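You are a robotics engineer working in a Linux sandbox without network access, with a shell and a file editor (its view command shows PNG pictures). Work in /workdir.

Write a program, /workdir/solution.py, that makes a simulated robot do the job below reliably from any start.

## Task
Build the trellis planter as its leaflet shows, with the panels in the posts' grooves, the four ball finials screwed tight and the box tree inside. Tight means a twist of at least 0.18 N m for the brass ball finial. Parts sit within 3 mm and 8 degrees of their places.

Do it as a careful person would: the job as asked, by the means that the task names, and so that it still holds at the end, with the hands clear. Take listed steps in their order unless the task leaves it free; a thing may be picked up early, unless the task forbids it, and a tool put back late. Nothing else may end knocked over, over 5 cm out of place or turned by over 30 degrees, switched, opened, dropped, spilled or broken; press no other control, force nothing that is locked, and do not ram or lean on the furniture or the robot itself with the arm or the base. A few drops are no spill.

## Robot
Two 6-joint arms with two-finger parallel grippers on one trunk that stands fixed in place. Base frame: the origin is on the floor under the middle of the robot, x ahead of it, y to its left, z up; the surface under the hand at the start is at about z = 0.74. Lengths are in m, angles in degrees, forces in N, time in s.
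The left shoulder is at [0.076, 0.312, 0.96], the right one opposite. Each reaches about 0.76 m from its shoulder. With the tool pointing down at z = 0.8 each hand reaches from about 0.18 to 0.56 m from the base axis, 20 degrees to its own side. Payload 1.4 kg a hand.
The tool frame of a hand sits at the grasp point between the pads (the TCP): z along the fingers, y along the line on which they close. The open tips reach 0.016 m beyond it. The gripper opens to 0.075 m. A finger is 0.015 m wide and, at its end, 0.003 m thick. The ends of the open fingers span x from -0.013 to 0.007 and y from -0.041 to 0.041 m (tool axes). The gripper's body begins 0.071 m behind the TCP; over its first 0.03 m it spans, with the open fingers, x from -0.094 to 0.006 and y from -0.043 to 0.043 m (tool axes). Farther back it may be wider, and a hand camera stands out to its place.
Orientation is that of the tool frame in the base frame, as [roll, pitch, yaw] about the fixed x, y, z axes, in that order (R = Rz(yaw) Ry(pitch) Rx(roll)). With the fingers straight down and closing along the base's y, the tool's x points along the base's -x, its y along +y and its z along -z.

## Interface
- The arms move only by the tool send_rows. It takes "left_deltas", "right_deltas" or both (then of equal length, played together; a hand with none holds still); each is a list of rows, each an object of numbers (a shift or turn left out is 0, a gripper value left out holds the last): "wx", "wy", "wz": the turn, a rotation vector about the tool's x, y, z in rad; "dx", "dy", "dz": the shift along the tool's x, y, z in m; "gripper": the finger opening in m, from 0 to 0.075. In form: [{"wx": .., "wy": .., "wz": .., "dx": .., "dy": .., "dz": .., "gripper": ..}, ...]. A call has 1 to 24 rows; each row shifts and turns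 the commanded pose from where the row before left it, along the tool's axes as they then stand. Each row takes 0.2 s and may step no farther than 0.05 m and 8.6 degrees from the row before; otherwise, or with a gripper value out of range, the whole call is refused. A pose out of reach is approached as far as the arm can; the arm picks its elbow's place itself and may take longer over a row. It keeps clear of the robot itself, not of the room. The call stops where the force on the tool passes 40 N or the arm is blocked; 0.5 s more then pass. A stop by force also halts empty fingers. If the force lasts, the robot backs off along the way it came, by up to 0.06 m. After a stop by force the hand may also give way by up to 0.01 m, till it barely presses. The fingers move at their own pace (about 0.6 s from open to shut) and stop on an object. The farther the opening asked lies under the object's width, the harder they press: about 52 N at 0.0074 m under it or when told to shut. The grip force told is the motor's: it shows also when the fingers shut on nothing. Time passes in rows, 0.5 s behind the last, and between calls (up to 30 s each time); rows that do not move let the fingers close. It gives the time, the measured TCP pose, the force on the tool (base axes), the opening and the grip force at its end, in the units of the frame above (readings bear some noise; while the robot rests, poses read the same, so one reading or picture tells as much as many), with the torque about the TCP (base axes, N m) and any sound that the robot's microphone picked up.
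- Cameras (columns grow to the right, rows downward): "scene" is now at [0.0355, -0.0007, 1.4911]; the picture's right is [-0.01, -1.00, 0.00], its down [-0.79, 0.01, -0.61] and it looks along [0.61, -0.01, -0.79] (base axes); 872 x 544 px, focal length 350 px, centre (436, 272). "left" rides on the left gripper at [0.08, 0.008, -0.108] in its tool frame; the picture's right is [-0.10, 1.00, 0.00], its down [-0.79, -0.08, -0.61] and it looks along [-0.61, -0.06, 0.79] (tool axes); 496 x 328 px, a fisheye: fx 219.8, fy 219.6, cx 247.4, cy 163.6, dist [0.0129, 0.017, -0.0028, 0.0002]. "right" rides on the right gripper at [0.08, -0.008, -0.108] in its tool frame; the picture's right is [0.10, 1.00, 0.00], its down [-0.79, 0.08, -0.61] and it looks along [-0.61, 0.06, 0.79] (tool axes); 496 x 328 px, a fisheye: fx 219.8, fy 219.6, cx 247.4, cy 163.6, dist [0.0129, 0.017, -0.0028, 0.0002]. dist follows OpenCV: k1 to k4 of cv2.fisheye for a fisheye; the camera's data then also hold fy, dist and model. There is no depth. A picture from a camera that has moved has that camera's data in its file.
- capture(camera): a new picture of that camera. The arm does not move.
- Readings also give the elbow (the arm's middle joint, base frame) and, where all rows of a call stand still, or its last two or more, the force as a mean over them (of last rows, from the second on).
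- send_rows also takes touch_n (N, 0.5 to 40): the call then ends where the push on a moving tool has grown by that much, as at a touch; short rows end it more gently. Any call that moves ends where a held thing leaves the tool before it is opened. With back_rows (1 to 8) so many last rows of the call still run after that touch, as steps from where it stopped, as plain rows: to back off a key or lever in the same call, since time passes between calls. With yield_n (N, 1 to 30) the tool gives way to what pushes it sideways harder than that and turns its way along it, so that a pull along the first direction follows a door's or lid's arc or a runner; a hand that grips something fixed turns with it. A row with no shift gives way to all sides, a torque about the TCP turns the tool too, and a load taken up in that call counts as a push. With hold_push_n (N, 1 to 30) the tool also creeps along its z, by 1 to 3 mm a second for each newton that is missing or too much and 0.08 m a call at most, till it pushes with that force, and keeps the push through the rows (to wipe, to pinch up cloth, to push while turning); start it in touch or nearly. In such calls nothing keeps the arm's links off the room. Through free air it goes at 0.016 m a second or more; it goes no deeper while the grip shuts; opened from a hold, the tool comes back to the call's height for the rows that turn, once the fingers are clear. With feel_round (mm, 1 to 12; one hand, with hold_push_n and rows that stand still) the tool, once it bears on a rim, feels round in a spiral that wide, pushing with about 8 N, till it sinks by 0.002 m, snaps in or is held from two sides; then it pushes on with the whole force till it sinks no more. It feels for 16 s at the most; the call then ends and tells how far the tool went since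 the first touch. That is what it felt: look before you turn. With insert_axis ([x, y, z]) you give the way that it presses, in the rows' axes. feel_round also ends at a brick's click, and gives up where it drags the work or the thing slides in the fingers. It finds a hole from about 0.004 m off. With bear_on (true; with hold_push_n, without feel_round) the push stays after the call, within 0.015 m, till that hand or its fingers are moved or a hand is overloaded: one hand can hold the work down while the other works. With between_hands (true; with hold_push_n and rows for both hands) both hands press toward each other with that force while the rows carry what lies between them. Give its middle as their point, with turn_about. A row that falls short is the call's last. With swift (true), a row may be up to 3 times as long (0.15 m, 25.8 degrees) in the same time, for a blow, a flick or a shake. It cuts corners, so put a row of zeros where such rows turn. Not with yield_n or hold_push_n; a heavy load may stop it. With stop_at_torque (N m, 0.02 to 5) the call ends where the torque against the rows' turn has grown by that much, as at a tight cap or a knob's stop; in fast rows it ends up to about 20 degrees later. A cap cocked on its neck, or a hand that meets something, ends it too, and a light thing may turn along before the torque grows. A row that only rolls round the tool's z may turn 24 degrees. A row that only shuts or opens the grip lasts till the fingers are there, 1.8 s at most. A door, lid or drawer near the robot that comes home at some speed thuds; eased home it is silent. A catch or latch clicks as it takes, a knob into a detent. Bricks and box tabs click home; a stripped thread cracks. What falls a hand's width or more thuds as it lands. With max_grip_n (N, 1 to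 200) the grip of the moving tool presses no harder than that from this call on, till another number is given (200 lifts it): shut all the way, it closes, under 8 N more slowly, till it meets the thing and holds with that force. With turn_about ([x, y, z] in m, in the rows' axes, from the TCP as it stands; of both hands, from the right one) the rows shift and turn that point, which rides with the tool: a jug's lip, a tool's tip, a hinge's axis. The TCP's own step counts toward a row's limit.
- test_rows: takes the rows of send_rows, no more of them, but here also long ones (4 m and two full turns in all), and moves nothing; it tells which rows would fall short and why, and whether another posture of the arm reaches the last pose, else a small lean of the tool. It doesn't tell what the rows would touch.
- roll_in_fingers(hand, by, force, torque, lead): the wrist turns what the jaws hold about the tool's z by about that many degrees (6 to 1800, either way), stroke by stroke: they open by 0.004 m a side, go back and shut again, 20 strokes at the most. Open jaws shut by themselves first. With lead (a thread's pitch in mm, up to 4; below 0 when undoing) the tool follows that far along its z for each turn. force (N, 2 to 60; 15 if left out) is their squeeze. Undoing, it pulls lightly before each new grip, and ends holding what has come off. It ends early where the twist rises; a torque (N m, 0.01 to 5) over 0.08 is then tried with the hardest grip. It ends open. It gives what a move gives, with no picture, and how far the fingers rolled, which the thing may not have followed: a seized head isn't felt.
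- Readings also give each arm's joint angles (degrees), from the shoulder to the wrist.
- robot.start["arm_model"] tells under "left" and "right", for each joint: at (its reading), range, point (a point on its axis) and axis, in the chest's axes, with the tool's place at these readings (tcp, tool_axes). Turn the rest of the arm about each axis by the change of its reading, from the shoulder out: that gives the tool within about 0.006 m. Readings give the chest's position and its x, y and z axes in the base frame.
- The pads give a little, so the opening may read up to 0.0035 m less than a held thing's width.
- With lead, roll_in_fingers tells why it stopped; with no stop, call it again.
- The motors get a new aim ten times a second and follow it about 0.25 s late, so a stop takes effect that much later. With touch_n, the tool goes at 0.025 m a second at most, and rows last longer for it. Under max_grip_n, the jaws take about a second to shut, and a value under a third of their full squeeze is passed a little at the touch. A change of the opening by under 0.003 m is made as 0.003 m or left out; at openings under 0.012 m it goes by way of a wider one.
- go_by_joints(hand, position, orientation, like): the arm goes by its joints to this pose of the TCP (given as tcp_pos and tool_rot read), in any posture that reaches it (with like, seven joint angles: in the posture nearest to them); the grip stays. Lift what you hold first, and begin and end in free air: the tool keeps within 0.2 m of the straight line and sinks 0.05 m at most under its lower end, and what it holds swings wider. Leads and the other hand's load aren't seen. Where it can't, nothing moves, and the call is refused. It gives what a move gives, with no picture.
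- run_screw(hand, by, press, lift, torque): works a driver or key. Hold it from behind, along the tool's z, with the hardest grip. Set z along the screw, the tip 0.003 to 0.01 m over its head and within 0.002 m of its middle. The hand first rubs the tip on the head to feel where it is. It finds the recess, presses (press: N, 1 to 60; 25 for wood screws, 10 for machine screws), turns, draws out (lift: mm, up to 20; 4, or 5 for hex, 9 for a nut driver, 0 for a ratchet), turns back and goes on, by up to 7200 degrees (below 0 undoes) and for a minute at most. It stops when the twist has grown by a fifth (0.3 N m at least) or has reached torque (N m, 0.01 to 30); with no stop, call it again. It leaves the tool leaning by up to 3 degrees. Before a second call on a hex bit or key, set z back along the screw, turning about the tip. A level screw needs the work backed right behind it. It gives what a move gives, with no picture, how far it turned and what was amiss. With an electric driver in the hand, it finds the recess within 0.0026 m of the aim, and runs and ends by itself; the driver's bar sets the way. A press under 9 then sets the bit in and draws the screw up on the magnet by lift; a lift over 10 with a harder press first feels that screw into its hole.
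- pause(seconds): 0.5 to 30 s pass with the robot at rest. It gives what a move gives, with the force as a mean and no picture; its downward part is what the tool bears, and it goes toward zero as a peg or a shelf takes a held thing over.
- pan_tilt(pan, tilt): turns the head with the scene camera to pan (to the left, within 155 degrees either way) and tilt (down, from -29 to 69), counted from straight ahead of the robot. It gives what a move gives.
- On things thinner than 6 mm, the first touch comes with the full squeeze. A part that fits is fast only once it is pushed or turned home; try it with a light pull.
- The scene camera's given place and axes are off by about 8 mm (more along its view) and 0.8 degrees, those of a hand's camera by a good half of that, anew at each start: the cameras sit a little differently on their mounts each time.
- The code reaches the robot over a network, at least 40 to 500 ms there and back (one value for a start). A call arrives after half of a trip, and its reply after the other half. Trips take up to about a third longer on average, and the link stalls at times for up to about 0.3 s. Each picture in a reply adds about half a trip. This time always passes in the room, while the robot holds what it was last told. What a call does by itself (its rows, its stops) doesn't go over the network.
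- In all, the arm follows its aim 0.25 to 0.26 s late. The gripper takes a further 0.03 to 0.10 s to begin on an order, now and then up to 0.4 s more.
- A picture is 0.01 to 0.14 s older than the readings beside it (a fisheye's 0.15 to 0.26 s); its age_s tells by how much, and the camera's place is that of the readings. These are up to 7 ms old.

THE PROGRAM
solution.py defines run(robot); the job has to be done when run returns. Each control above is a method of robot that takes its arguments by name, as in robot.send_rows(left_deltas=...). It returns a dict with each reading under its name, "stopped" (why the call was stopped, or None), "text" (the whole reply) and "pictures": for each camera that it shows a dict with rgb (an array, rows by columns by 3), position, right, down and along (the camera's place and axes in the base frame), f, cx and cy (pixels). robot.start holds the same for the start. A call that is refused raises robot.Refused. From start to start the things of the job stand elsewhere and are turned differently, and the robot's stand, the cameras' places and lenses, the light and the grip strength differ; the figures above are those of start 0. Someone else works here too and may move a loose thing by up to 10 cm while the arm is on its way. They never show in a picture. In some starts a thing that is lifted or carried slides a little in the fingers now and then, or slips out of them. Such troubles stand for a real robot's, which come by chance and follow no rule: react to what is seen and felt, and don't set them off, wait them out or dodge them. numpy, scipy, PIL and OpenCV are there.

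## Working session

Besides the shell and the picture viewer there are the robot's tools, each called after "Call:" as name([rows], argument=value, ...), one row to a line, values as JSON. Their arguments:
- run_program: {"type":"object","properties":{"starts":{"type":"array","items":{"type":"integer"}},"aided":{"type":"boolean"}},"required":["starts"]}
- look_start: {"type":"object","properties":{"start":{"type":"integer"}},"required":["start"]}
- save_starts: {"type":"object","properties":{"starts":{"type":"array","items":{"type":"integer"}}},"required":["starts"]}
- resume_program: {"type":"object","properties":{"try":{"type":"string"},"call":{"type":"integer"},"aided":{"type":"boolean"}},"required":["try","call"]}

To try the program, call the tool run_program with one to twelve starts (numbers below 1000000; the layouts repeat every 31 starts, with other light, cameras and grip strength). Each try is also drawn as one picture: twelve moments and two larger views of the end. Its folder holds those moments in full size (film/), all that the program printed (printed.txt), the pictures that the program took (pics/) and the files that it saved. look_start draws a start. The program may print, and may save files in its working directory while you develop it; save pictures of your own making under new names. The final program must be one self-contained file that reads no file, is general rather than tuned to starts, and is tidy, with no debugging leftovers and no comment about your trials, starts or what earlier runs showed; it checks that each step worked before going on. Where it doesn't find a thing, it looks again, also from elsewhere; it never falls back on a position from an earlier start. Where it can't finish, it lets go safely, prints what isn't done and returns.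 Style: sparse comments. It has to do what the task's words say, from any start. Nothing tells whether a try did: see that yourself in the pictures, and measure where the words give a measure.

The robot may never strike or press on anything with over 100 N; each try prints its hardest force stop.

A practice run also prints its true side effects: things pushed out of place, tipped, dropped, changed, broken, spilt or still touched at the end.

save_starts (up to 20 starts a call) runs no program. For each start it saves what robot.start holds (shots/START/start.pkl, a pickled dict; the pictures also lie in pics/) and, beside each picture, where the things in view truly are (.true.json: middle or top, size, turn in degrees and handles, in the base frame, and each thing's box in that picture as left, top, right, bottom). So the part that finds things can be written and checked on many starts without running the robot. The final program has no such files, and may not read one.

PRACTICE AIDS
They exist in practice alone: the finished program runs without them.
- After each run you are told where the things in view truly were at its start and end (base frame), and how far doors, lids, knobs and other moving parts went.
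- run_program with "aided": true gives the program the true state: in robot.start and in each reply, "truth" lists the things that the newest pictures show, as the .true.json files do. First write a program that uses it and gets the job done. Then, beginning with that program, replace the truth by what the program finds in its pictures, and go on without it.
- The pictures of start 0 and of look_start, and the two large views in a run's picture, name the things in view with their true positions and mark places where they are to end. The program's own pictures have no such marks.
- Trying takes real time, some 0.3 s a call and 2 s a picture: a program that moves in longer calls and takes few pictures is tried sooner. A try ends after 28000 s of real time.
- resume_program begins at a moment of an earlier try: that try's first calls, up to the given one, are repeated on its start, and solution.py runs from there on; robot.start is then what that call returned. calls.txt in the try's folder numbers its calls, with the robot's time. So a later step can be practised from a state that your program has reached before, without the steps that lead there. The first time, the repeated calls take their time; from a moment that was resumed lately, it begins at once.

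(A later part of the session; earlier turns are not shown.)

```bash
cd /workdir && F='^  File\|^    [a-z~^]\|^        \|^Traceback\|^<run\|guess'; echo "#66"; sed -n '/== fetch_finial\/11/,/== fetch_finial\/12/p' runs/029_start66/log.txt | grep -v "$F" | grep -v 'look.*\(base+\|tree\|rim\)\|^cost\|^gap' | cut -c1-150 | head -90
```

```text
#66
== fetch_finial/11 call 482 t 1022 real 1422
way right finial [418.6 -240.8 740.0 | 0.0 0.0 0.0] tool [415.7 -241.3 765.5 | -180.0 0.0 -170.6]
   look 240 call 485 finial 0.82 moved [-3.1  1.1 -0.2] [-0.   0.1  0. ] (0.2s)
   look 241 call 487 finial 0.83 moved [-0.5 -0.2 -0.3] [-0.   0.1  0. ] (0.2s)
   look 242 call 489 finial 0.84 moved [ 0.2 -0.  -0.1] [0. 0. 0.] (0.2s)
settled right [0.  0.1 1. ] q [10. 42. 98. 40. 90.  0.]
   look 243 call 493 finial 0.82 moved [-0.1 -0.2 -0.1] [ 0.1 -0.1  0. ] (0.2s)
   look 244 call 493 finial 0.82 moved [0. 0. 0.] [0. 0. 0.] (0.1s)
== thread_on/11 call 493 t 1045 real 1441
   !! 494 send_rows stopped in row 5 (right hand): the held thing left the tool; the commanded pose is now the measured one ['stopped in row 5 (right 
TROUBLE thread_on/11 the finial slipped out of the fingers call 495
== regroup/11 call 495 t 1048 real 1443
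== seek/11 call 502 t 1061 real 1454
peer 248 right [ 0.428 -0.166  0.74 ] [416.9 -161.4 805.0 | 179.9 34.8 -160.2]
peer 250 right [ 0.433 -0.162  0.74 ] [430.4 -149.6 805.6 | -179.9 20.1 -114.6]
peer 252 left [ 0.432 -0.16   0.74 ] [421.9 -154.4 802.4 | -179.6 34.8 83.9]
   look 253 call 517 finial 0.55 moved [-0.3 -1.5  0.1] [-0.  -0.2 -0. ] (0.2s)
FOUND finial None [450.4 -163.8 747.0 | -22.9 68.4 156.5] tilt 70 
== stand_up/11 call 517 t 1113 real 1497
way right finial [450.4 -163.8 747.0 | -22.9 68.4 156.5] tool [425.8 -164.3 756.1 | 169.0 41.3 170.6]
   look 254 call 524 finial 0.55 moved [-0.4  3.7 -1.7] [0.  0.1 0.1] (0.2s)
   look 255 call 524 finial 0.59 moved [0. 0. 0.] [ 0. -0. -0.] (0.2s)
   look 256 call 526 finial 0.60 moved [-1.3 -0.4 -0.2] [-0.   0.1 -0. ] (0.2s)
settled right [ 2.1 -0.5  3.6] q [ 23.  29. 138. -29. 100.  24.]
   look 257 call 532 finial 0.48 moved [ 4.   0.  -0.4] [-0.  -0.1  0. ] (0.2s)
   look 258 call 532 finial 0.49 moved [0. 0. 0.] [0. 0. 0.] (0.2s)
   look 259 call 532 finial 0.52 moved [0. 0. 0.] [0. 0. 0.] (0.2s)
   look 260 call 532 finial 0.33 moved [0. 0. 0.] [0. 0. 0.] (0.2s)
== set_down/11 call 532 t 1153 real 1526
   look 261 call 533 finial 0.53 moved [-0.1 -0.   0.1] [-0. -0. -0.] (0.1s)
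   look 262 call 533 finial 0.54 moved [0. 0. 0.] [0. 0. 0.] (0.2s)
   look 263 call 533 finial 0.58 moved [0. 0. 0.] [0. 0. 0.] (0.2s)
   look 264 call 533 finial 0.56 moved [0. 0. 0.] [0. 0. 0.] (0.2s)
   look 265 call 538 finial 0.45 moved [-0.1 -0.   0.1] [ 0. -0. -0.] (0.2s)
   look 266 call 538 finial 0.46 moved [0. 0. 0.] [0. 0. 0.] (0.2s)
   look 267 call 538 finial 0.39 moved [0. 0. 0.] [0. 0. 0.] (0.2s)
   look 268 call 538 finial 0.45 moved [0. 0. 0.] [0. 0. 0.] (0.2s)
   look 269 call 540 finial 0.37 moved [ 0.  -0.   0.1] [ 0. -0. -0.] (0.2s)
   look 270 call 540 finial 0.41 moved [ 0.1 -0.   0. ] [-0.  -0.1  0. ] (0.1s)
   look 271 call 540 finial 0.35 moved [0. 0. 0.] [0. 0. 0.] (0.2s)
   look 272 call 540 finial 0.47 moved [0. 0. 0.] [0. 0. 0.] (0.2s)
== seek/11 call 544 t 1180 real 1551
peer 273 left [ 0.302 -0.25   0.74 ] [292.7 -249.7 805.0 | 179.8 34.8 113.8]
peer 275 right [ 0.311 -0.249  0.74 ] [300.4 -250.5 806.2 | 180.0 35.4 -123.3]
peer 277 right [ 0.308 -0.247  0.74 ] [320.1 -244.0 806.5 | 179.9 20.0 146.9]
   look 278 call 562 finial 0.63 moved [ 0.4  0.5 -0.7] [ 0.1 -0.1  0.4] (0.2s)
FOUND finial None [321.6 -256.8 748.5 | -31.0 73.5 97.9] tilt 76 
== stand_up/11 call 562 t 1240 real 1594
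way right finial [321.6 -256.8 748.5 | -31.0 73.5 97.9] tool [305.4 -237.9 756.4 | 169.8 34.4 122.0]
   look 279 call 565 finial 0.54 moved [-0.8 -1.  -0.1] [-0.   0.1  0. ] (0.2s)
   look 280 call 565 finial 0.53 moved [0. 0. 0.] [0. 0. 0.] (0.2s)
   look 281 call 567 finial 0.66 moved [ 0.5  0.5 -0.1] [0.5 0.4 0.1] (0.2s)
   look 282 call 569 finial 0.57 moved [-0.3  0.7 -0.4] [-0.1 -0.   0. ] (0.2s)
   look 283 call 569 finial 0.56 moved [0. 0. 0.] [-0.  0. -0.] (0.2s)
settled right [2.2 2.9 3. ] q [ 26.  13. 154.  -3. 123.  76.]
   look 284 call 575 finial 0.71 moved [0.5 0.  0.2] [ 0. -0. -0.] (0.2s)
   look 285 call 575 finial 0.72 moved [0. 0. 0.] [0. 0. 0.] (0.2s)
   look 286 call 575 finial 0.75 moved [0. 0. 0.] [0. 0. 0.] (0.2s)
   look 287 call 575 finial 0.73 moved [0. 0. 0.] [0. 0. 0.] (0.2s)
== set_down/11 call 575 t 1273 real 1621
   look 288 call 576 finial 0.70 moved [-0.  -0.   0.2] [ 0. -0. -0.] (0.2s)
   look 289 call 576 finial 0.72 moved [0. 0. 0.] [0. 0. 0.] (0.2s)
   look 290 call 576 finial 0.75 moved [0. 0. 0.] [0. 0. 0.] (0.2s)
   look 291 call 576 finial 0.74 moved [0. 0. 0.] [0. 0. 0.] (0.2s)
   look 292 call 581 finial 0.70 moved [-0.1 -0.1  0.1] [ 0. -0. -0.] (0.2s)
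   look 293 call 581 finial 0.72 moved [0. 0. 0.] [0. 0. 0.] (0.2s)
   look 294 call 581 finial 0.71 moved [0. 0. 0.] [0. 0. 0.] (0.2s)
   look 295 call 581 finial 0.69 moved [0. 0. 0.] [0. 0. 0.] (0.2s)
   look 296 call 583 finial 0.67 moved [-0.1 -0.   0.1] [ 0. -0. -0.] (0.2s)
   look 297 call 583 finial 0.67 moved [0. 0. 0.] [0. 0. 0.] (0.2s)
   look 298 call 583 finial 0.72 moved [0. 0. 0.] [0. 0. 0.] (0.2s)
   look 299 call 583 finial 0.70 moved [0. 0. 0.] [0. 0. 0.] (0.2s)
== seek/11 call 587 t 1300 real 1644
peer 301 right [ 0.308 -0.34   0.74 ] [317.7 -332.8 805.4 | 179.8 20.0 170.8]
peer 303 right [ 0.31  -0.339  0.74 ] [312.0 -327.4 806.1 | 179.7 20.0 -143.9]
peer 304 right [ 0.309 -0.338  0.74 ] [320.1 -340.6 805.8 | -179.8 19.8 126.3]
   look 305 call 602 finial 0.82 moved [-0.2 -0.4 -0.2] [ 0.3 -0.1  0.1] (0.2s)
FOUND finial None [316.0 -323.0 748.9 | -8.2 77.3 -121.0] tilt 77 
== stand_up/11 call 602 t 1348 real 1688
way right finial [316.0 -323.0 748.9 | -8.2 77.3 -121.0] tool [308.8 -340.8 759.9 | -178.0 -28.0 66.0]
   look 306 call 605 finial 0.85 moved [-2.5  1.8 -0.8] [ 0.1  0.2 -0. ] (0.2s)
   look 307 call 607 finial 0.83 moved [-0.8  1.3 -1.2] [-0.1  0.1 -0.1] (0.2s)
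   look 308 call 609 finial 0.85 moved [-0.6 -1.8  0. ] [-0.1 -0.  -0.3] (0.2s)
settled right [ 0.2 -5.6  1.8] q [-36.  31. 137.  20.  63.  76.]
TROUBLE stand_up/11 the fingers do not get round the finial call 612
== regroup/11 call 612 t 1377 real 1713
== seek/11 call 619 t 1391 real 1727
peer 312 right [ 0.302 -0.346  0.74 ] [333.2 -344.1 806.9 | 180.0 0.4 168.9]
peer 314 right [ 0.309 -0.34   0.74 ] [311.2 -327.2 806.6 | 179.9 20.0 -144.0]
peer 315 right [ 0.311 -0.338  0.74 ] [320.5 -339.2 805.2 | 179.9 19.6 126.4]
```

```bash
cd /workdir; ls; wc -l src/*.py dev/*.py; cp -r src old/src_029; cat src/a_geometry.py src/b_shapes.py
```

```text
dev
kin.py
old
pics
runs
shots
solution.py
src
start0
tools.py
v
   170 src/a_geometry.py
   264 src/b_shapes.py
   343 src/c_estimate.py
   213 src/d_arm.py
    65 src/e_survey.py
   238 src/f_cell.py
   284 src/g_search.py
   416 src/h_build.py
    30 dev/bias.py
    35 dev/bias2.py
    16 dev/body.py
    42 dev/cal1.py
    21 dev/cal2.py
    50 dev/cal3.py
    30 dev/cal4.py
    60 dev/cal5.py
    58 dev/cal6.py
    34 dev/cal7.py
    67 dev/collect.py
    40 dev/colours.py
    29 dev/common.py
    71 dev/dry.py
    27 dev/dv.py
    22 dev/dv2.py
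    24 dev/e1.py
   180 dev/e2.py
    23 dev/e3.py
     3 dev/ed.py
   117 dev/hooks.py
     9 dev/make.py
    15 dev/mv.py
    25 dev/mv2.py
     9 dev/plot.py
    32 dev/shapecal.py
    20 dev/show.py
    15 dev/side.py
    20 dev/slim.py
    16 dev/spot.py
    29 dev/stair.py
    13 dev/t1.py
    17 dev/t10.py
    19 dev/t11.py
    21 dev/t12.py
    30 dev/t13.py
    18 dev/t14.py
    19 dev/t15.py
    19 dev/t16.py
     6 dev/t2.py
    30 dev/t3.py
    26 dev/t4.py
    20 dev/t5.py
     9 dev/t6.py
     8 dev/t7.py
     8 dev/t8.py
    15 dev/t9.py
    13 dev/t_survey.py
    15 dev/x1.py
    20 dev/x_body.py
    26 dev/x_drop.py
    20 dev/x_feel.py
    30 dev/x_fin.py
    17 dev/x_prof.py
    21 dev/x_tour.py
  3602 total
"""Builds the trellis planter: posts, panels, top rim, finials and box tree."""
import itertools
from contextlib import suppress
from functools import partial

import cv2
import numpy as np
from scipy.linalg import block_diag
from scipy.optimize import linear_sum_assignment
from scipy.sparse.csgraph import dijkstra
from scipy.spatial import ConvexHull
from scipy.spatial.transform import Rotation

MM = 0.001
TABLE = 0.74
UP = np.array([0.0, 0.0, 1.0])


# ---------------------------------------------------------------- poses

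def unit(v):
    v = np.asarray(v, float)
    return v / np.maximum(np.linalg.norm(v, axis=-1, keepdims=True), 1e-12)


def wrap(angle, period=360.0):
    return (angle + period / 2) % period - period / 2


def shift(x=0.0, y=0.0, z=0.0):
    T = np.eye(4)
    T[:3, 3] = x, y, z
    return T


def turn(axis, degrees):
    c, s = np.cos(np.radians(degrees)), np.sin(np.radians(degrees))
    i, j = {'x': (1, 2), 'y': (2, 0), 'z': (0, 1)}[axis]
    T = np.eye(4)
    T[i, i], T[i, j], T[j, i], T[j, j] = c, -s, s, c
    return T


def pose_of(rotation, position):
    T = np.eye(4)
    T[:3, :3], T[:3, 3] = rotation, position
    return T


def inv(T):
    return pose_of(T[:3, :3].T, -T[:3, :3].T @ T[:3, 3])


def apply(T, points):
    return np.asarray(points, float) @ T[:3, :3].T + T[:3, 3]


def step_pose(step):
    return pose_of(Rotation.from_rotvec(step[3:]).as_matrix(), step[:3])


def step_between(A, B):
    """Shift and rotation vector that lead from A to B, in A's axes."""
    D = inv(A) @ B
    return np.r_[D[:3, 3], Rotation.from_matrix(D[:3, :3]).as_rotvec()]


def apart(A, B):
    step = step_between(A, B)
    return np.linalg.norm(step[:3]), np.degrees(np.linalg.norm(step[3:]))


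def between(A, B, share):
    return A @ step_pose(step_between(A, B) * share)


def standing(x, y, z, yaw=0.0):
    return shift(x, y, z) @ turn('z', yaw)


def yaw_of(T):
    return np.degrees(np.arctan2(T[1, 0] - T[0, 1], T[0, 0] + T[1, 1]))


def tilt_of(T):
    return np.degrees(np.arccos(np.clip(T[2, 2], -1, 1)))


def heading(T):
    """The yaw along which a tool points or leans."""
    return np.degrees(np.arctan2(-T[0, 1], T[1, 1]))


def pointing(yaw=0.0, lean=0.0):
    """Tool axes: fingers down, then leant so that they point out along yaw."""
    return turn('z', yaw) @ turn('y', 180 - lean)


# ---------------------------------------------------------------- arm kinematics

SIGN = {'left': 1.0, 'right': -1.0}
JOINT_LOW = np.array([-148.0, -88, 2, -88, 2, -118])
JOINT_HIGH = np.array([173.0, 118, 175, 88, 178, 118])
UPPER_ARM, FOREARM, WRIST_LINK = 0.264, np.array([0.245, 0.0, 0.06]), 0.074
WRIST_TO_TCP = np.array([0.044, 0.0, 0.1663])
HAND_SPHERES = np.array([[80, 0, -115, 35], [-44, 45, -95, 45], [-44, -45, -95, 45], [-44, 0, -166, 65]]) * MM


def shoulder(side):
    return np.array([0.06, 0.3 * SIGN[side], 0.96])


def link_frames(side, q):
    s = SIGN[side]
    frames = [shift(*shoulder(side)) @ turn('z', -s * q[0])]
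    for link in (shift(x=0.02) @ turn('y', q[1]),
                 shift(z=UPPER_ARM) @ turn('y', q[2] - 90),
                 shift(*FOREARM) @ turn('y', q[3] - 90),
                 shift(z=-WRIST_LINK) @ turn('x', s * (q[4] - 90)),
                 turn('z', s * q[5]),
                 turn('y', 180) @ shift(*WRIST_TO_TCP)):
        frames.append(frames[-1] @ link)
    return frames


def forward(side, q):
    return link_frames(side, q)[-1]


def joint_twists(side, q, about):
    """Motion of the point `about` and turn of the tool for one radian of each joint."""
    s, columns = SIGN[side], []
    for frame, axis, sign in zip(link_frames(side, q), (2, 1, 1, 1, 0, 2), (-s, 1, 1, 1, s, s)):
        spin = sign * frame[:3, axis]
        columns.append(np.r_[np.cross(spin, about - frame[:3, 3]), spin])
    return np.array(columns).T


def inverse(side, T):
    """Joint angles for a tool pose, and their least distance from a limit (below 0: out of reach)."""
    s = SIGN[side]
    wrist = apply(T, -WRIST_TO_TCP) - shoulder(side)
    swing = np.degrees(np.arctan2(wrist[1], wrist[0]))
    M = turn('z', -swing) @ T @ turn('y', 180)
    pitch = np.arctan2(M[0, 2], M[2, 2])
    out = np.hypot(wrist[0], wrist[1]) - 0.02 + WRIST_LINK * np.sin(pitch)
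    up = wrist[2] + WRIST_LINK * np.cos(pitch)
    fore = np.linalg.norm(FOREARM)
    cos_bend = (out ** 2 + up ** 2 - UPPER_ARM ** 2 - fore ** 2) / (2 * UPPER_ARM * fore)
    bend = np.arccos(np.clip(cos_bend, -1, 1))
    q2 = np.arctan2(out, up) - np.arctan2(fore * np.sin(bend), UPPER_ARM + fore * np.cos(bend))
    q3 = bend + np.arctan2(FOREARM[2], FOREARM[0])
    q = np.degrees([-s * np.radians(swing), q2, q3, pitch - q2 - q3 + np.pi,
                    np.pi / 2 - s * np.arcsin(np.clip(M[1, 2], -1, 1)), s * np.arctan2(M[1, 0], M[1, 1])])
    return q, min(joint_room(q), body_room(side, T) / MM, 100 * (1 - cos_bend) if cos_bend > 1 else np.inf)


def joint_room(q):
    """How far joint angles stay from their limits and from a stretched elbow."""
    stretch = np.interp(q[2], (0, 13.8, 28, 46, 180), (-3, 0, 3, 16, 90))
    return min((q - JOINT_LOW).min(), (JOINT_HIGH - q).min(), stretch)


def body_room(side, T):
    """How far the hand and its camera stay from the robot's own trunk and shoulder."""
    centres = apply(T, HAND_SPHERES[:, :3])
    trunk = np.hypot(np.maximum(centres[:, 0] - 0.158, 0), np.maximum(centres[:, 2] - 0.915, 0))
    out = np.maximum(np.hypot(*(centres - shoulder(side))[:, :2].T) - 0.055, 0)
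    column = np.hypot(out, np.maximum(centres[:, 2] - 1.02, 0))
    return (np.minimum(trunk, column) - HAND_SPHERES[:, 3]).min()


# ---------------------------------------------------------------- shapes

class Shape:
    """A part's edges as sample points and its bulk as convex solids. Given in mm, kept in m.

    An edge with a weight below 0 marks a place where the part is plain."""

    def __init__(self, spacing=2.5):
        self.spacing = spacing * MM
        self.samples = np.zeros((0, 13))
        self.cones, self.balls, self.solids, self.paints = [], [], [], []
        self.skin = np.zeros((0, 3))

    def edge(self, a, b, face1, face2, weight=1.0):
        a, b = np.array(a) * MM, np.array(b) * MM
        count = max(2, round(np.linalg.norm(b - a) / self.spacing))
        rows = [np.r_[a + f * (b - a), unit(b - a), face1, face2, weight]
                for f in (np.arange(count) + 0.75) / (count + 0.5)]
        self.samples = np.vstack([self.samples, rows])

    def outline(self, corners, z, face, weight=1.0):
        """A level polygon; material lies to the left of its sides."""
        for a, b in zip(corners, np.roll(corners, -1, axis=0)):
            self.edge([*a, z], [*b, z], face, unit([b[1] - a[1], a[0] - b[0], 0]), weight)

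    def uprights(self, corners, z0, z1, weight=1.0):
        for a, b, c in zip(np.roll(corners, 1, axis=0), corners, np.roll(corners, -1, axis=0)):
            n1, n2 = unit([b[1] - a[1], a[0] - b[0], 0]), unit([c[1] - b[1], b[0] - c[0], 0])
            if np.cross(n1, n2)[2] > 0:
                self.edge([*b, z0], [*b, z1], n1, n2, weight)

    def circle(self, centre, radius, face, outward=1.0, weight=1.0):
        ways = np.c_[ring(1.0, max(10, round(2 * np.pi * radius * MM / self.spacing)))]
        rows = [np.r_[(np.array(centre) + radius * np.r_[way, 0]) * MM, -way[1], way[0], 0, face, outward * way, 0, weight]
                for way in ways]
        self.samples = np.vstack([self.samples, rows])

    def cone(self, centre, z0, r0, z1, r1, weight=1.0):
        self.cones.append((np.array(centre) * MM, z0 * MM, r0 * MM, z1 * MM, r1 * MM, weight))

    def ball(self, centre, radius, lowest, weight=1.0):
        self.balls.append((np.array(centre) * MM, radius * MM, lowest * MM, weight))

    def solid(self, corners):
        corners = np.array(corners) * MM
        hull = ConvexHull(corners)
        self.solids.append(np.unique(hull.equations.round(7), axis=0))
        for i, j in {tuple(sorted(pair)) for face in hull.simplices for pair in itertools.combinations(face, 2)}:
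            count = int(np.linalg.norm(corners[i] - corners[j]) / (12 * MM)) + 2
            self.skin = np.vstack([self.skin, np.linspace(corners[i], corners[j], count)])
        self.skin = np.unique(self.skin.round(5), axis=0)

    def prism(self, corners, z0, z1, top=None):
        top = corners if top is None else top
        self.solid([[*c, z0] for c in corners] + [[*c, z1] for c in top])

    def paint(self, tint, spots, z, weight=1.0):
        """Spots at which a picture shows this colour, or, with a weight below 0, does not."""
        self.paints.append((tint, np.array([[*spot, h] for spot in spots for h in np.ravel(z)]) * MM, weight))

    def edges_from(self, eye):
        """Points, tangents and weights of the edges that face the eye."""
        point, tangent, n1, n2 = (self.samples[:, i:i + 3] for i in (0, 3, 6, 9))
        sight = unit(eye - point)
        facing = np.maximum((sight * n1).sum(1), (sight * n2).sum(1)) > 0.08
        parts = [np.c_[point, tangent, self.samples[:, 12]][facing]]
        for centre, z0, r0, z1, r1, weight in self.cones:
            count = max(2, round((z1 - z0) / self.spacing))
            f = (np.arange(count) + 0.75) / (count + 0.5)
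            slope, off = (r1 - r0) / (z1 - z0), eye[:2] - centre
            cosine = (r0 + slope * (eye[2] - z0)) / np.linalg.norm(off)
            for side in (1, -1) if abs(cosine) < 0.95 else ():
                a = np.arctan2(off[1], off[0]) + side * np.arccos(cosine)
                out = np.array([np.cos(a), np.sin(a), 0])
                point = np.r_[centre, z0] + np.outer(f * (z1 - z0), UP) + np.outer(r0 + f * (r1 - r0), out)
                parts.append(np.c_[point, np.tile(np.r_[unit(UP + slope * out), weight], (count, 1))])
        for centre, radius, lowest, weight in self.balls:
            sight, sine = unit(eye - centre), radius / np.linalg.norm(eye - centre)
            across = unit(np.cross(sight, [0.1, 0.2, 1]))
            ways = ring(1.0, max(24, round(7 * radius / self.spacing))) @ [across, np.cross(sight, across)]
            point = centre + radius * (sine * sight + np.sqrt(1 - sine ** 2) * ways)
            parts.append(np.c_[point, np.cross(sight, ways), np.full(len(ways), weight)][point[:, 2] > lowest])
        return np.vstack(parts)

    def hides(self, eye, points):
        hidden = np.zeros(len(points), bool)
        for planes in self.solids:
            height = points @ planes[:, :3].T + planes[:, 3]
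            rate = planes[:, :3] @ eye + planes[:, 3] - height
            crossing = -height / np.where(np.abs(rate) < 1e-9, 1e-9, rate)
            enter = np.where(rate < -1e-9, crossing, 0).max(1)
            hidden |= np.where(rate < -1e-9, 1, crossing).min(1) > np.maximum(enter, 0)
        return hidden

    def distance(self, points):
        """A lower bound on how far the nearest of the points lies outside."""
        return min(((points @ planes[:, :3].T + planes[:, 3]).max(1).min() for planes in self.solids), default=1.0)


def square(half_x, half_y=None, centre=(0.0, 0.0)):
    half_y = half_x if half_y is None else half_y
    return np.array([[-half_x, -half_y], [half_x, -half_y], [half_x, half_y], [-half_x, half_y]]) + centre


def ring(radius, count=12):
    angles = np.arange(count) * 2 * np.pi / count
    return radius * np.column_stack([np.cos(angles), np.sin(angles)])


def border(half):
    return np.vstack([square(half), square(half, half / 3), square(half / 3, half)])


def base_shape():
    shape = Shape(3.0)
    shape.outline(square(75.6), 26, UP)
    shape.outline(square(75.8), 8, -UP, 0.3)
    shape.uprights(square(75.6), 10, 24, 0.3)
    shape.prism(square(74.8), 8.5, 25.5)
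    shape.circle([0, 0, 31], 31.9, UP, -1, 0.3)
    for corner in square(56):
        shape.uprights(square(4, centre=corner), 28, 103, 0.5)
        shape.cone(corner, 113, 2.5, 131, 2.5)
        shape.prism(square(3.6, centre=corner), 26, 108)
        shape.prism(ring(2.1, 6) + corner, 108, 133)
    shape.paint('slate', np.vstack([border(67), square(12)]), 26)
    shape.paint('slate', border(90), 20, -1.0)
    return shape


def post_shape():
    shape, h, g, d = Shape(2.0), 12, 3.8, 7.55
    section = np.array([[-h, -h], [h, -h], [h, -g], [d, -g], [d, g], [h, g],
                        [h, h], [g, h], [g, d], [-g, d], [-g, h], [-h, h]])
    shape.outline(section, 86, UP, 1.5)
    shape.outline(square(4.5)[::-1], 86, UP, 1.5)
    shape.outline(section, 0, -UP, 0.7)
    shape.uprights(section, 1, 85, 0.5)
    shape.prism(square(11.6), 0.4, 85.6)
    shape.paint('green', square(7), (8, 43, 78), 0.4)
    return shape


def panel_shape():
    shape = Shape(2.5)
    shape.outline(square(47.5, 3), 85, UP)
    shape.outline(square(47.5, 3), 0, -UP, 0.5)
    shape.uprights(square(47.5, 3), 1, 84, 0.5)
    for x, z in itertools.product((-47.5, 47.5), (0, 85)):
        shape.edge([x, -2, z], [x, 2, z], [np.sign(x), 0, 0], UP if z else -UP, 4.0)
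    for x, z in itertools.product((-47.5, 47.5), range(6, 40, 4)):
        shape.edge([x, -1, z], [x, 1, z], [np.sign(x), 0, 0], [np.sign(x), 0, 0], -4.0)
    shape.prism(square(47.1, 2.7), 0.4, 84.6)
    shape.paint('white', [(-42, 0), (42, 0)], (6, 30, 55, 79), 0.2)
    shape.paint('white', [(-15, 0), (15, 0)], (6, 79), 0.1)
    return shape


def rack_shape():
    shape = Shape(5.0)
    shape.outline(square(112.5, 125, (0, 75)), 8, UP, 0.3)
    shape.prism(square(112, 124.5, (0, 75)), 0, 7.5)
    shape.prism(square(103, 57, (0, 130)), 7, 26)
    shape.paint('board', border(1) * [102, 115] + [0, 75], 8, 0.6)
    shape.paint('board', border(1) * [125, 138] + [0, 75], 0, -0.6)
    return shape


def rim_shape():
    shape = Shape(3.0)
    shape.outline(square(71), 10, UP)
    shape.outline(square(71), 0, -UP, 0.5)
    shape.uprights(square(71), 1, 9, 0.5)
    shape.outline(square(44)[::-1], 10, UP)
    for corner in square(56):
        shape.circle([*corner, 10], 3.5, UP, -1)
    for quarter in range(4):
        shape.prism(square(70.6, 13.1, (0, 57.5)) @ turn('z', 90 * quarter)[:2, :2], 0.4, 9.6)
    shape.paint('green', np.vstack([border(64), border(51)]), 10)
    shape.paint('green', np.vstack([border(84), square(28)]), 10, -1.0)
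    return shape


def rest_shape():
    shape = Shape()
    shape.prism(square(75), 0, 16)
    return shape


def finial_shape():
    shape = Shape(1.6)
    shape.ball([0, 0, BALL_HEIGHT / MM], 13.45, 10)
    shape.circle([0, 0, 0], 9, -UP, 1, 0.7)
    shape.circle([0, 0, 2.5], 9, UP, 1, 0.7)
    shape.prism(ring(8.6), 0.3, 2.2)
    shape.prism(ring(6), 2, 9)
    shape.solid([[*c, BALL_HEIGHT / MM + z] for z, r in ((-11.5, 5), (-5, 11.4), (5, 11.4), (11.5, 5)) for c in ring(r)])
    shape.paint('brass', ring(8, 8), 19.5)
    shape.paint('brass', ring(23, 10), 19.5, -2.0)
    return shape


def tree_shape():
    shape = Shape(3.0)
    shape.cone([0, 0], 3, 28.3, 72, 34.9)
    shape.cone([0, 0], 77, 39, 89, 39)
    shape.circle([0, 0, 0], 28, -UP, 1, 0.5)
    shape.circle([0, 0, 76], 39, -UP, 1, 0.5)
    shape.circle([0, 0, 90], 39, UP)
    shape.circle([0, 0, 90], 31, UP, -1, 0.5)
    shape.cone([0, 0], 97, 4, 137, 3.7)
    shape.ball([0, 0, CROWN_HEIGHT / MM], 27.5, 143, 0.5)
    shape.prism(ring(27.5, 16), 0.5, 76, ring(34.6, 16))
    shape.prism(ring(38.5, 16), 76.5, 89.5)
    shape.prism(ring(3.2, 6), 89, 142)
    shape.solid([[*c, CROWN_HEIGHT / MM + z] for z, r in ((-25, 10), (-11, 24.5), (11, 24.5), (25, 10)) for c in ring(r)])
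    shape.paint('clay', np.vstack([ring(20, 8)]), (5, 30))
    shape.paint('clay', ring(50, 10), 10, -0.5)
    shape.paint('green', ring(17, 6), (90, 167), 0.6)
    return shape


def finger_shapes(mirror):
    """One finger, from its pad's plane outward: the edges that the hand's camera sees, and its bulk."""
    outer = np.array([[5.82, 3.24, 14], [6.26, 4.36, 6], [5.73, 6.41, -4], [7.16, 8.08, -16],
                      [6.34, 15.08, -30], [6.45, 19.87, -42]])
    inner = np.array([[-6.53, 0.21, 14], [-14.38, 0.1, 5], [-26.04, 0.71, -8], [-45.76, 2.1, -30]])
    tip = np.array([[5.82, 0.6, 15.85], [5.82, 2.85, 15.85]])
    flip, toward_camera = np.array([1, mirror, 1]), unit([0.6, 0, -0.8])
    edges, bulk = Shape(1.8), Shape()
    for line in (outer, inner, tip):
        for a, b in zip(line * flip, line[1:] * flip):
            edges.edge(a, b, toward_camera, toward_camera, 2.0 if line is tip else 1.0)
    for z0, z1 in ((17, -16), (-16, -72)):
        corners = []
        for z in (z0, z1):
            back = np.interp(z, [-72, -30, -8, 17], [-85, -47, -27.5, -6])
            thick = np.interp(z, [-72, -16, 17], [36, 10, 4.5])
            corners += [[x, y, z] for x in (8, back) for y in (-1, thick if x > 0 else 0.8 * thick)]
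        bulk.solid(np.array(corners) * flip)
    return edges, bulk


def hand_shape():
    shape = Shape()
    shape.prism(square(52, 68, (-43, 0)), -110, -67)
    shape.prism(ring(36, 8) + [-44, 0], -200, -110)
    return shape


def camera_shape():
    shape = Shape()
    shape.prism(square(18), -34, 2)
    return shape


SLAB_TOP, POST_TOP, RIM_TOP, STUD_TOP = 26 * MM, 112 * MM, 122 * MM, 133 * MM
POST_LENGTH, PANEL_HEIGHT, ROD_OFFSET = 86 * MM, 85 * MM, 56 * MM
BALL_HEIGHT, CROWN_HEIGHT = 19.5 * MM, 167 * MM
REST_TOP, RACK_TOP, RACK_ROW = 17 * MM, 8 * MM, np.array([-87, -29, 29, 87]) * MM
SHAPES = {'base': base_shape(), 'post': post_shape(), 'panel': panel_shape(), 'rack': rack_shape(),
          'rim': rim_shape(), 'rest': rest_shape(), 'finial': finial_shape(), 'tree': tree_shape()}
```

```bash
cd /workdir; cat src/c_estimate.py
```

```text
# ---------------------------------------------------------------- pictures

FAINT_EDGE, EDGE_NOISE, LEAST_EDGE = 8.0, 1.2, 8.0


class View:
    """A picture and the frame of the camera that took it."""

    def __init__(self, picture, camera):
        self.camera = camera
        self.rgb = picture['rgb'].astype(np.float32)
        self.focal = np.array([picture['f'], picture.get('fy', picture['f'])])
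        self.centre = np.array([picture['cx'], picture['cy']]) - 0.5
        self.dist = picture.get('dist')
        self.maps = {}
        self.usable = np.zeros(self.rgb.shape[:2], np.uint8)
        self.usable[4:-4, 4:-4] = 1
        if self.dist is not None:
            rows, cols = np.indices(self.usable.shape)
            self.usable[np.hypot(cols - self.centre[0], rows - self.centre[1]) > 1.09 * self.focal[0]] = 0
        self.faint = np.interp(np.median(self.rgb[self.usable > 0]), (50, 100), (5.0, FAINT_EDGE))

    def bend(self, theta):
        k, t2 = self.dist, theta ** 2
        return theta * (1 + t2 * (k[0] + t2 * (k[1] + t2 * (k[2] + t2 * k[3]))))

    def lens(self, points):
        """Pixels of points given in the camera's frame."""
        if self.dist is None:
            return points[..., :2] / np.maximum(points[..., 2:], 1e-3) * self.focal + self.centre
        r = np.maximum(np.hypot(points[..., 0], points[..., 1]), 1e-9)
        scale = self.bend(np.minimum(np.arctan2(r, points[..., 2]), 1.6)) / r
        return points[..., :2] * scale[..., None] * self.focal + self.centre

    def pixels(self, points):
        return self.lens(apply(inv(self.camera.pose), points))

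    def look_up(self, image, pixels):
        height, width = image.shape[:2]
        cols = np.clip(pixels[..., 0] + 0.5, 0, width - 1).astype(int)
        rows = np.clip(pixels[..., 1] + 0.5, 0, height - 1).astype(int)
        return image[rows, cols]

    def sample(self, image, pixels):
        flat = pixels.reshape(len(pixels), -1, 2).astype(np.float32)
        values = cv2.remap(image, flat, None, cv2.INTER_CUBIC, borderMode=cv2.BORDER_REPLICATE)
        return values.reshape(pixels.shape[:-1] + image.shape[2:])

    def edge_maps(self, blur):
        """How clearly the picture has an edge, for each of eight directions of its normal."""
        if blur not in self.maps:
            smooth = cv2.GaussianBlur(self.rgb, (0, 0), 0.8)
            gx, gy = cv2.Sobel(smooth, -1, 1, 0, scale=1 / 8), cv2.Sobel(smooth, -1, 0, 1, scale=1 / 8)
            xx, xy, yy = (gx * gx).sum(2), (gx * gy).sum(2), (gy * gy).sum(2)
            clear = self.usable / (xx + yy + self.faint ** 2) / 0.6
            layers = []
            for a in np.arange(8) * np.pi / 4:
                layer = np.maximum((xx - yy) * np.cos(a) + 2 * xy * np.sin(a) - 0.4 * (xx + yy), 0) * clear
                layer = cv2.GaussianBlur(layer.astype(np.float32), (0, 0), blur)
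                layers.append(layer - 0.7 * cv2.GaussianBlur(layer, (0, 0), 3 * blur + 3))
            self.maps[blur] = np.stack(layers, -1)
        return self.maps[blur]

    def edge_scores(self, points, tangents, weights, moves, blur):
        """Mean edge evidence for the points under each of several rigid moves."""
        maps, scores = self.edge_maps(blur), []
        to_camera = (inv(self.camera.pose) @ moves).astype(np.float32)
        both = np.vstack([points, points + MM * tangents]).astype(np.float32)
        for part in np.array_split(to_camera, len(moves) * len(points) // 200000 + 1):
            uv = self.lens(both @ part[:, :3, :3].transpose(0, 2, 1) + part[:, None, :3, 3])
            uv, along = uv[:, :len(points)], uv[:, len(points):] - uv[:, :len(points)]
            layer = np.rint(np.arctan2(along[..., 0], -along[..., 1]) * 8 / np.pi).astype(int) % 8
            cols = np.clip(uv[..., 0] + 0.5, 0, maps.shape[1] - 1).astype(int)
            rows = np.clip(uv[..., 1] + 0.5, 0, maps.shape[0] - 1).astype(int)
            scores.append(maps[rows, cols, layer] @ weights / weights.clip(0).sum())
        return np.concatenate(scores)


def camera_pose(picture):
    axes = np.column_stack([picture['right'], picture['down'], picture['along']])
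    return pose_of(Rotation.from_matrix(axes).as_matrix(), picture['position'])


class Edges:
    """The edge samples of one body that a view should show."""

    def __init__(self, view, body, screens):
        self.view, self.body = view, body
        pose, eye = body.pose, view.camera.at
        rows = body.shape.edges_from(apply(inv(pose), eye))
        world, tangents = apply(pose, rows[:, :3]), rows[:, 3:6] @ pose[:3, :3].T
        uv = view.pixels(world)
        along = (view.pixels(world + 1e-4 * tangents) - uv) / 1e-4
        keep = view.look_up(view.usable, uv) > 0
        for screen in {body, *screens}:
            to_screen = inv(screen.pose)
            keep[keep] = ~screen.shape.hides(apply(to_screen, eye), apply(to_screen, world[keep]))
        density = np.clip(np.linalg.norm(along, axis=1) * body.shape.spacing / 2.5, 0.1, 1.3)
        self.points, self.tangents, self.uv = rows[keep, :3], tangents[keep], uv[keep]
        self.normal, self.weight = unit(along[keep, ::-1] * [1, -1]), (rows[:, 6] * density)[keep]
        self.found, self.strength = self.uv.copy(), np.zeros(len(self.uv))

    def world(self):
        return apply(self.body.pose, self.points)

    def measure(self, reach):
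        """Finds, across each sample, the likeliest edge of the picture."""
        if not len(self.uv):
            return self
        s = np.arange(-np.ceil(reach) - 1.5, np.ceil(reach) + 1.6, 0.5)
        tangent = self.normal[:, ::-1] * [1, -1]
        grid = (self.uv[:, None, None] + s[None, :, None, None] * self.normal[:, None, None]
                + np.array([-1.2, 0, 1.2])[None, None, :, None] * tangent[:, None, None])
        profile = self.view.sample(self.view.rgb, grid).mean(2)
        slope = np.linalg.norm(profile[:, 3:] + profile[:, 2:-1] - profile[:, 1:-2] - profile[:, :-3], axis=2) / 2
        s = (s[1:-2] + s[2:-1]) / 2
        before, peak, after = slope[:, :-2], slope[:, 1:-1], slope[:, 2:]
        offset = s[1:-1] + 0.25 * (before - after) / np.minimum(before - 2 * peak + after, -1e-6)
        faint = np.where(self.weight > 0, self.view.faint, FAINT_EDGE)[:, None]
        strength = peak ** 2 / (peak ** 2 + faint ** 2) * ((peak >= before) & (peak > after))
        score = strength * np.sqrt(peak) * np.exp(-(offset / reach) ** 2 * 1.5) * (np.abs(offset) < reach + 0.5)
        best = np.arange(len(score)), score.argmax(1)
        self.strength = strength[best] * (score[best] > 0)
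        self.found = self.uv + self.normal * np.where(self.strength > 0, offset[best], 0)[:, None]
        return self

    def misses(self):
        return ((self.found - self.view.pixels(self.world())) * self.normal).sum(1)

    def slopes(self, about):
        """How far each sample moves across its edge for a shift of the body and a turn about a point."""
        world = self.world()
        uv = self.view.pixels(world + 1e-5 * np.eye(4, 3, -1)[:, None])
        slope = ((uv[1:] - uv[0]) * self.normal).sum(2).T / 1e-5
        return np.c_[slope, np.cross(world - about, slope)]

    def extent(self):
        return float(self.weight.clip(0).sum())

    def hits(self):
        return float((self.weight * self.strength * (np.abs(self.misses()) < 1.0)).sum())


def agreement(sets):
    """The share of the expected edges that the picture confirms."""
    return sum(edges.hits() for edges in sets) / (sum(edges.extent() for edges in sets) + 2.0)


# ---------------------------------------------------------------- estimating poses

def doubt(shifts, turns):
    """Standard deviations of a pose, from mm and degrees."""
    return np.r_[np.broadcast_to(shifts, 3) * MM, np.radians(np.broadcast_to(turns, 3))]


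class Frame:
    """A pose on a parent frame. Its errors are a shift and a turn about `pivot`, in its own axes."""

    def __init__(self, parent, local, shape=None, pivot=(0.0, 0.0, 0.0)):
        self.parent, self.local, self.shape, self.pivot = parent, local, shape, shift(*pivot)

    @property
    def pose(self):
        return self.local if self.parent is None else self.parent.pose @ self.local

    @property
    def at(self):
        return self.pose[:3, 3]

    def move(self, step):
        self.local = self.local @ self.pivot @ step_pose(step) @ inv(self.pivot)

    def twists(self, about):
        frame = self.pose @ self.pivot
        axes = frame[:3, :3]
        return np.block([[axes, np.cross(axes.T, about - frame[:3, 3]).T], [np.zeros((3, 3)), axes]])


class JointErrors(Frame):
    """The tool's frame; its errors are those of the arm's joint readings, in degrees."""

    def __init__(self, parent, arm):
        super().__init__(parent, np.zeros(6))
        self.arm = arm

    @property
    def pose(self):
        return self.arm.pose

    def move(self, step):
        self.local = self.local + step

    def twists(self, about):
        return joint_twists(self.arm.side, self.arm.joints, about) * np.pi / 180


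class Estimate:
    """A Kalman filter over all uncertain frames, fed by the edges that the pictures show."""

    def __init__(self):
        self.slots, self.cov = {}, np.zeros((0, 0))
        self.random = np.random.default_rng(0)

    def forget(self, frame, spread, keep=0.0):
        """Sets how uncertain a frame is; `keep` is the share of its old error that stays."""
        if frame not in self.slots:
            self.slots[frame] = slice(len(self.cov), len(self.cov) + 6)
            self.cov = block_diag(self.cov, np.zeros((6, 6)))
        slot = self.slots[frame]
        self.cov[slot] *= np.reshape(keep, (-1, 1))
        self.cov[:, slot] *= keep
        self.cov[slot, slot] += np.diag(np.square(spread))
        return frame

    def loosen(self, frame, spread):
        self.forget(frame, spread, 1.0)

    def twists(self, frame, about):
        result = np.zeros((6, len(self.cov)))
        while frame is not None:
            if frame in self.slots:
                result[:, self.slots[frame]] = frame.twists(about)
            frame = frame.parent
        return result

    def relative(self, body, other, about):
        return self.twists(body, about) - self.twists(other, about)

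    def move(self, step):
        for frame, slot in self.slots.items():
            if step[slot].any():
                frame.move(step[slot])

    def state(self):
        return [frame.local for frame in self.slots], self.cov.copy()

    def restore(self, state):
        for frame, local in zip(self.slots, state[0]):
            frame.local = local
        self.cov = state[1].copy()

    def pin(self, view, body, pixels):
        """Takes the body's place in the picture as known to so many pixels."""
        uv = view.pixels(body.at + 1e-5 * np.eye(4, 3, -1))
        slopes = (uv[1:] - uv[0]).T / 1e-5 @ self.relative(body, view.camera, body.at)[:3]
        shared = self.cov @ slopes.T
        self.cov = self.cov - shared @ np.linalg.solve(slopes @ shared + pixels ** 2 * np.eye(2), shared.T)

    def candidates(self, view, bodies, screens, count=3):
        """The likeliest places of the bodies, taken as one, each as a move in the world."""
        sets = [Edges(view, body, screens) for body in bodies]
        points, tangents = np.vstack([e.world() for e in sets]), np.vstack([e.tangents for e in sets])
        weights = np.concatenate([e.weight for e in sets])
        if weights.clip(0).sum() < LEAST_EDGE:
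            return []
        some = self.random.permutation(len(points))[:160]
        points, tangents, weights, centre = points[some], tangents[some], weights[some], points.mean(0)
        relative = self.relative(bodies[0], view.camera, centre)
        root = np.linalg.cholesky(relative @ self.cov @ relative.T + 1e-13 * np.eye(6))
        flow = (view.pixels(points + 1e-3 * (root[:3].T[:, None] + np.cross(root[3:].T[:, None], points - centre)))
                - view.pixels(points)).reshape(6, -1) / 1e-3
        power, axes = np.linalg.eigh(flow @ flow.T / len(points))
        size = np.sqrt(np.maximum(power, 1e-6))
        if size.max() < 0.6:
            return [np.eye(4)]

        def moves(draws):
            twists = draws @ (root @ axes).T
            result = np.tile(np.eye(4), (len(draws), 1, 1))
            result[:, :3, :3] = Rotation.from_rotvec(twists[:, 3:]).as_matrix()
            result[:, :3, 3] = centre + twists[:, :3] - result[:, :3, :3] @ centre
            return result

        def ranked(draws, blur):
            scores = view.edge_scores(points, tangents, weights, moves(draws), blur)
            return draws[np.argsort(0.001 * (draws ** 2).sum(1) - scores)]

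        blur = 1.3 if np.prod(1 + 2.5 * size) < 15000 else 2.6
        total = int(np.clip(np.prod(1 + 3.2 * size / blur), 300, 25000))
        draws = ranked(self.random.normal(0, 1.4, (total, 6)) * (size > 0.3), blur)
        for stride in (blur, 0.8):
            seeds = distinct(draws, size, 2.0, 16)
            near = self.random.normal(0, 1, (80, 1, 6)) * np.minimum(0.6 * stride / size, 0.7)
            draws = ranked(np.vstack([seeds, (seeds + near).reshape(-1, 6)]), 1.3)
        return moves(distinct(draws, size, 3.0, count))

    def displace(self, view, body, move):
        """Makes the least change of the unknowns that moves the body so against the camera."""
        wanted, total = inv(view.camera.pose) @ move @ body.pose, np.zeros(len(self.cov))
        for _ in range(2):
            goal, pose = view.camera.pose @ wanted, body.pose
            twist = np.r_[goal[:3, 3] - pose[:3, 3], Rotation.from_matrix(goal[:3, :3] @ pose[:3, :3].T).as_rotvec()]
            relative = self.relative(body, view.camera, pose[:3, 3])
            spread = relative @ self.cov @ relative.T + np.diag(doubt(0.2, 0.1) ** 2)
            step = self.cov @ relative.T @ np.linalg.solve(spread, twist)
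            self.move(step)
            total += step
        return total

    def fit(self, view, bodies, screens, change):
        """Lays the bodies' edges on the picture's and tells how well they agree."""
        identity = np.eye(len(self.cov))
        for reach in (3.0, 2.0, 1.4, 1.4):
            sets = [Edges(view, body, screens).measure(reach) for body in bodies]
            for scale in (0.5 * reach, 0.3 * reach):
                information, pull = np.zeros_like(self.cov), np.zeros(len(self.cov))
                for edges in sets:
                    about, miss = edges.body.at, edges.misses()
                    relative, slopes = self.relative(edges.body, view.camera, about), edges.slopes(about)
                    weight = edges.weight.clip(0) * edges.strength / (1 + (miss / scale) ** 2) / EDGE_NOISE ** 2
                    information += relative.T @ (slopes.T * weight) @ slopes @ relative
                    pull += relative.T @ (slopes.T @ (weight * miss))
                system = identity + self.cov @ information
                wanted = np.linalg.solve(system, self.cov @ (pull + information @ change))
                self.move(wanted - change)
                change = wanted
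        cov = np.linalg.solve(system, self.cov)
        self.cov = (cov + cov.T) / 2
        return agreement(sets)

    def find(self, view, bodies, screens, least):
        """Looks for the bodies near where they are expected, and keeps what it learns if they are there."""
        before = self.state()
        best, found = 0.0, before
        for move in self.candidates(view, bodies, screens):
            share = self.fit(view, bodies, screens, self.displace(view, bodies[0], move))
            if share > best + 0.01:
                best, found = share, self.state()
            self.restore(before)
        if best >= least:
            self.restore(found)
        return best


def distinct(draws, scale, gap, count):
    """The first draws that lie at least `gap` apart."""
    chosen, draws = [], draws[:3000]
    while len(draws) and len(chosen) < count:
        chosen.append(draws[0])
        draws = draws[np.linalg.norm((draws - draws[0]) * scale, axis=1) > gap]
    return np.array(chosen)
```

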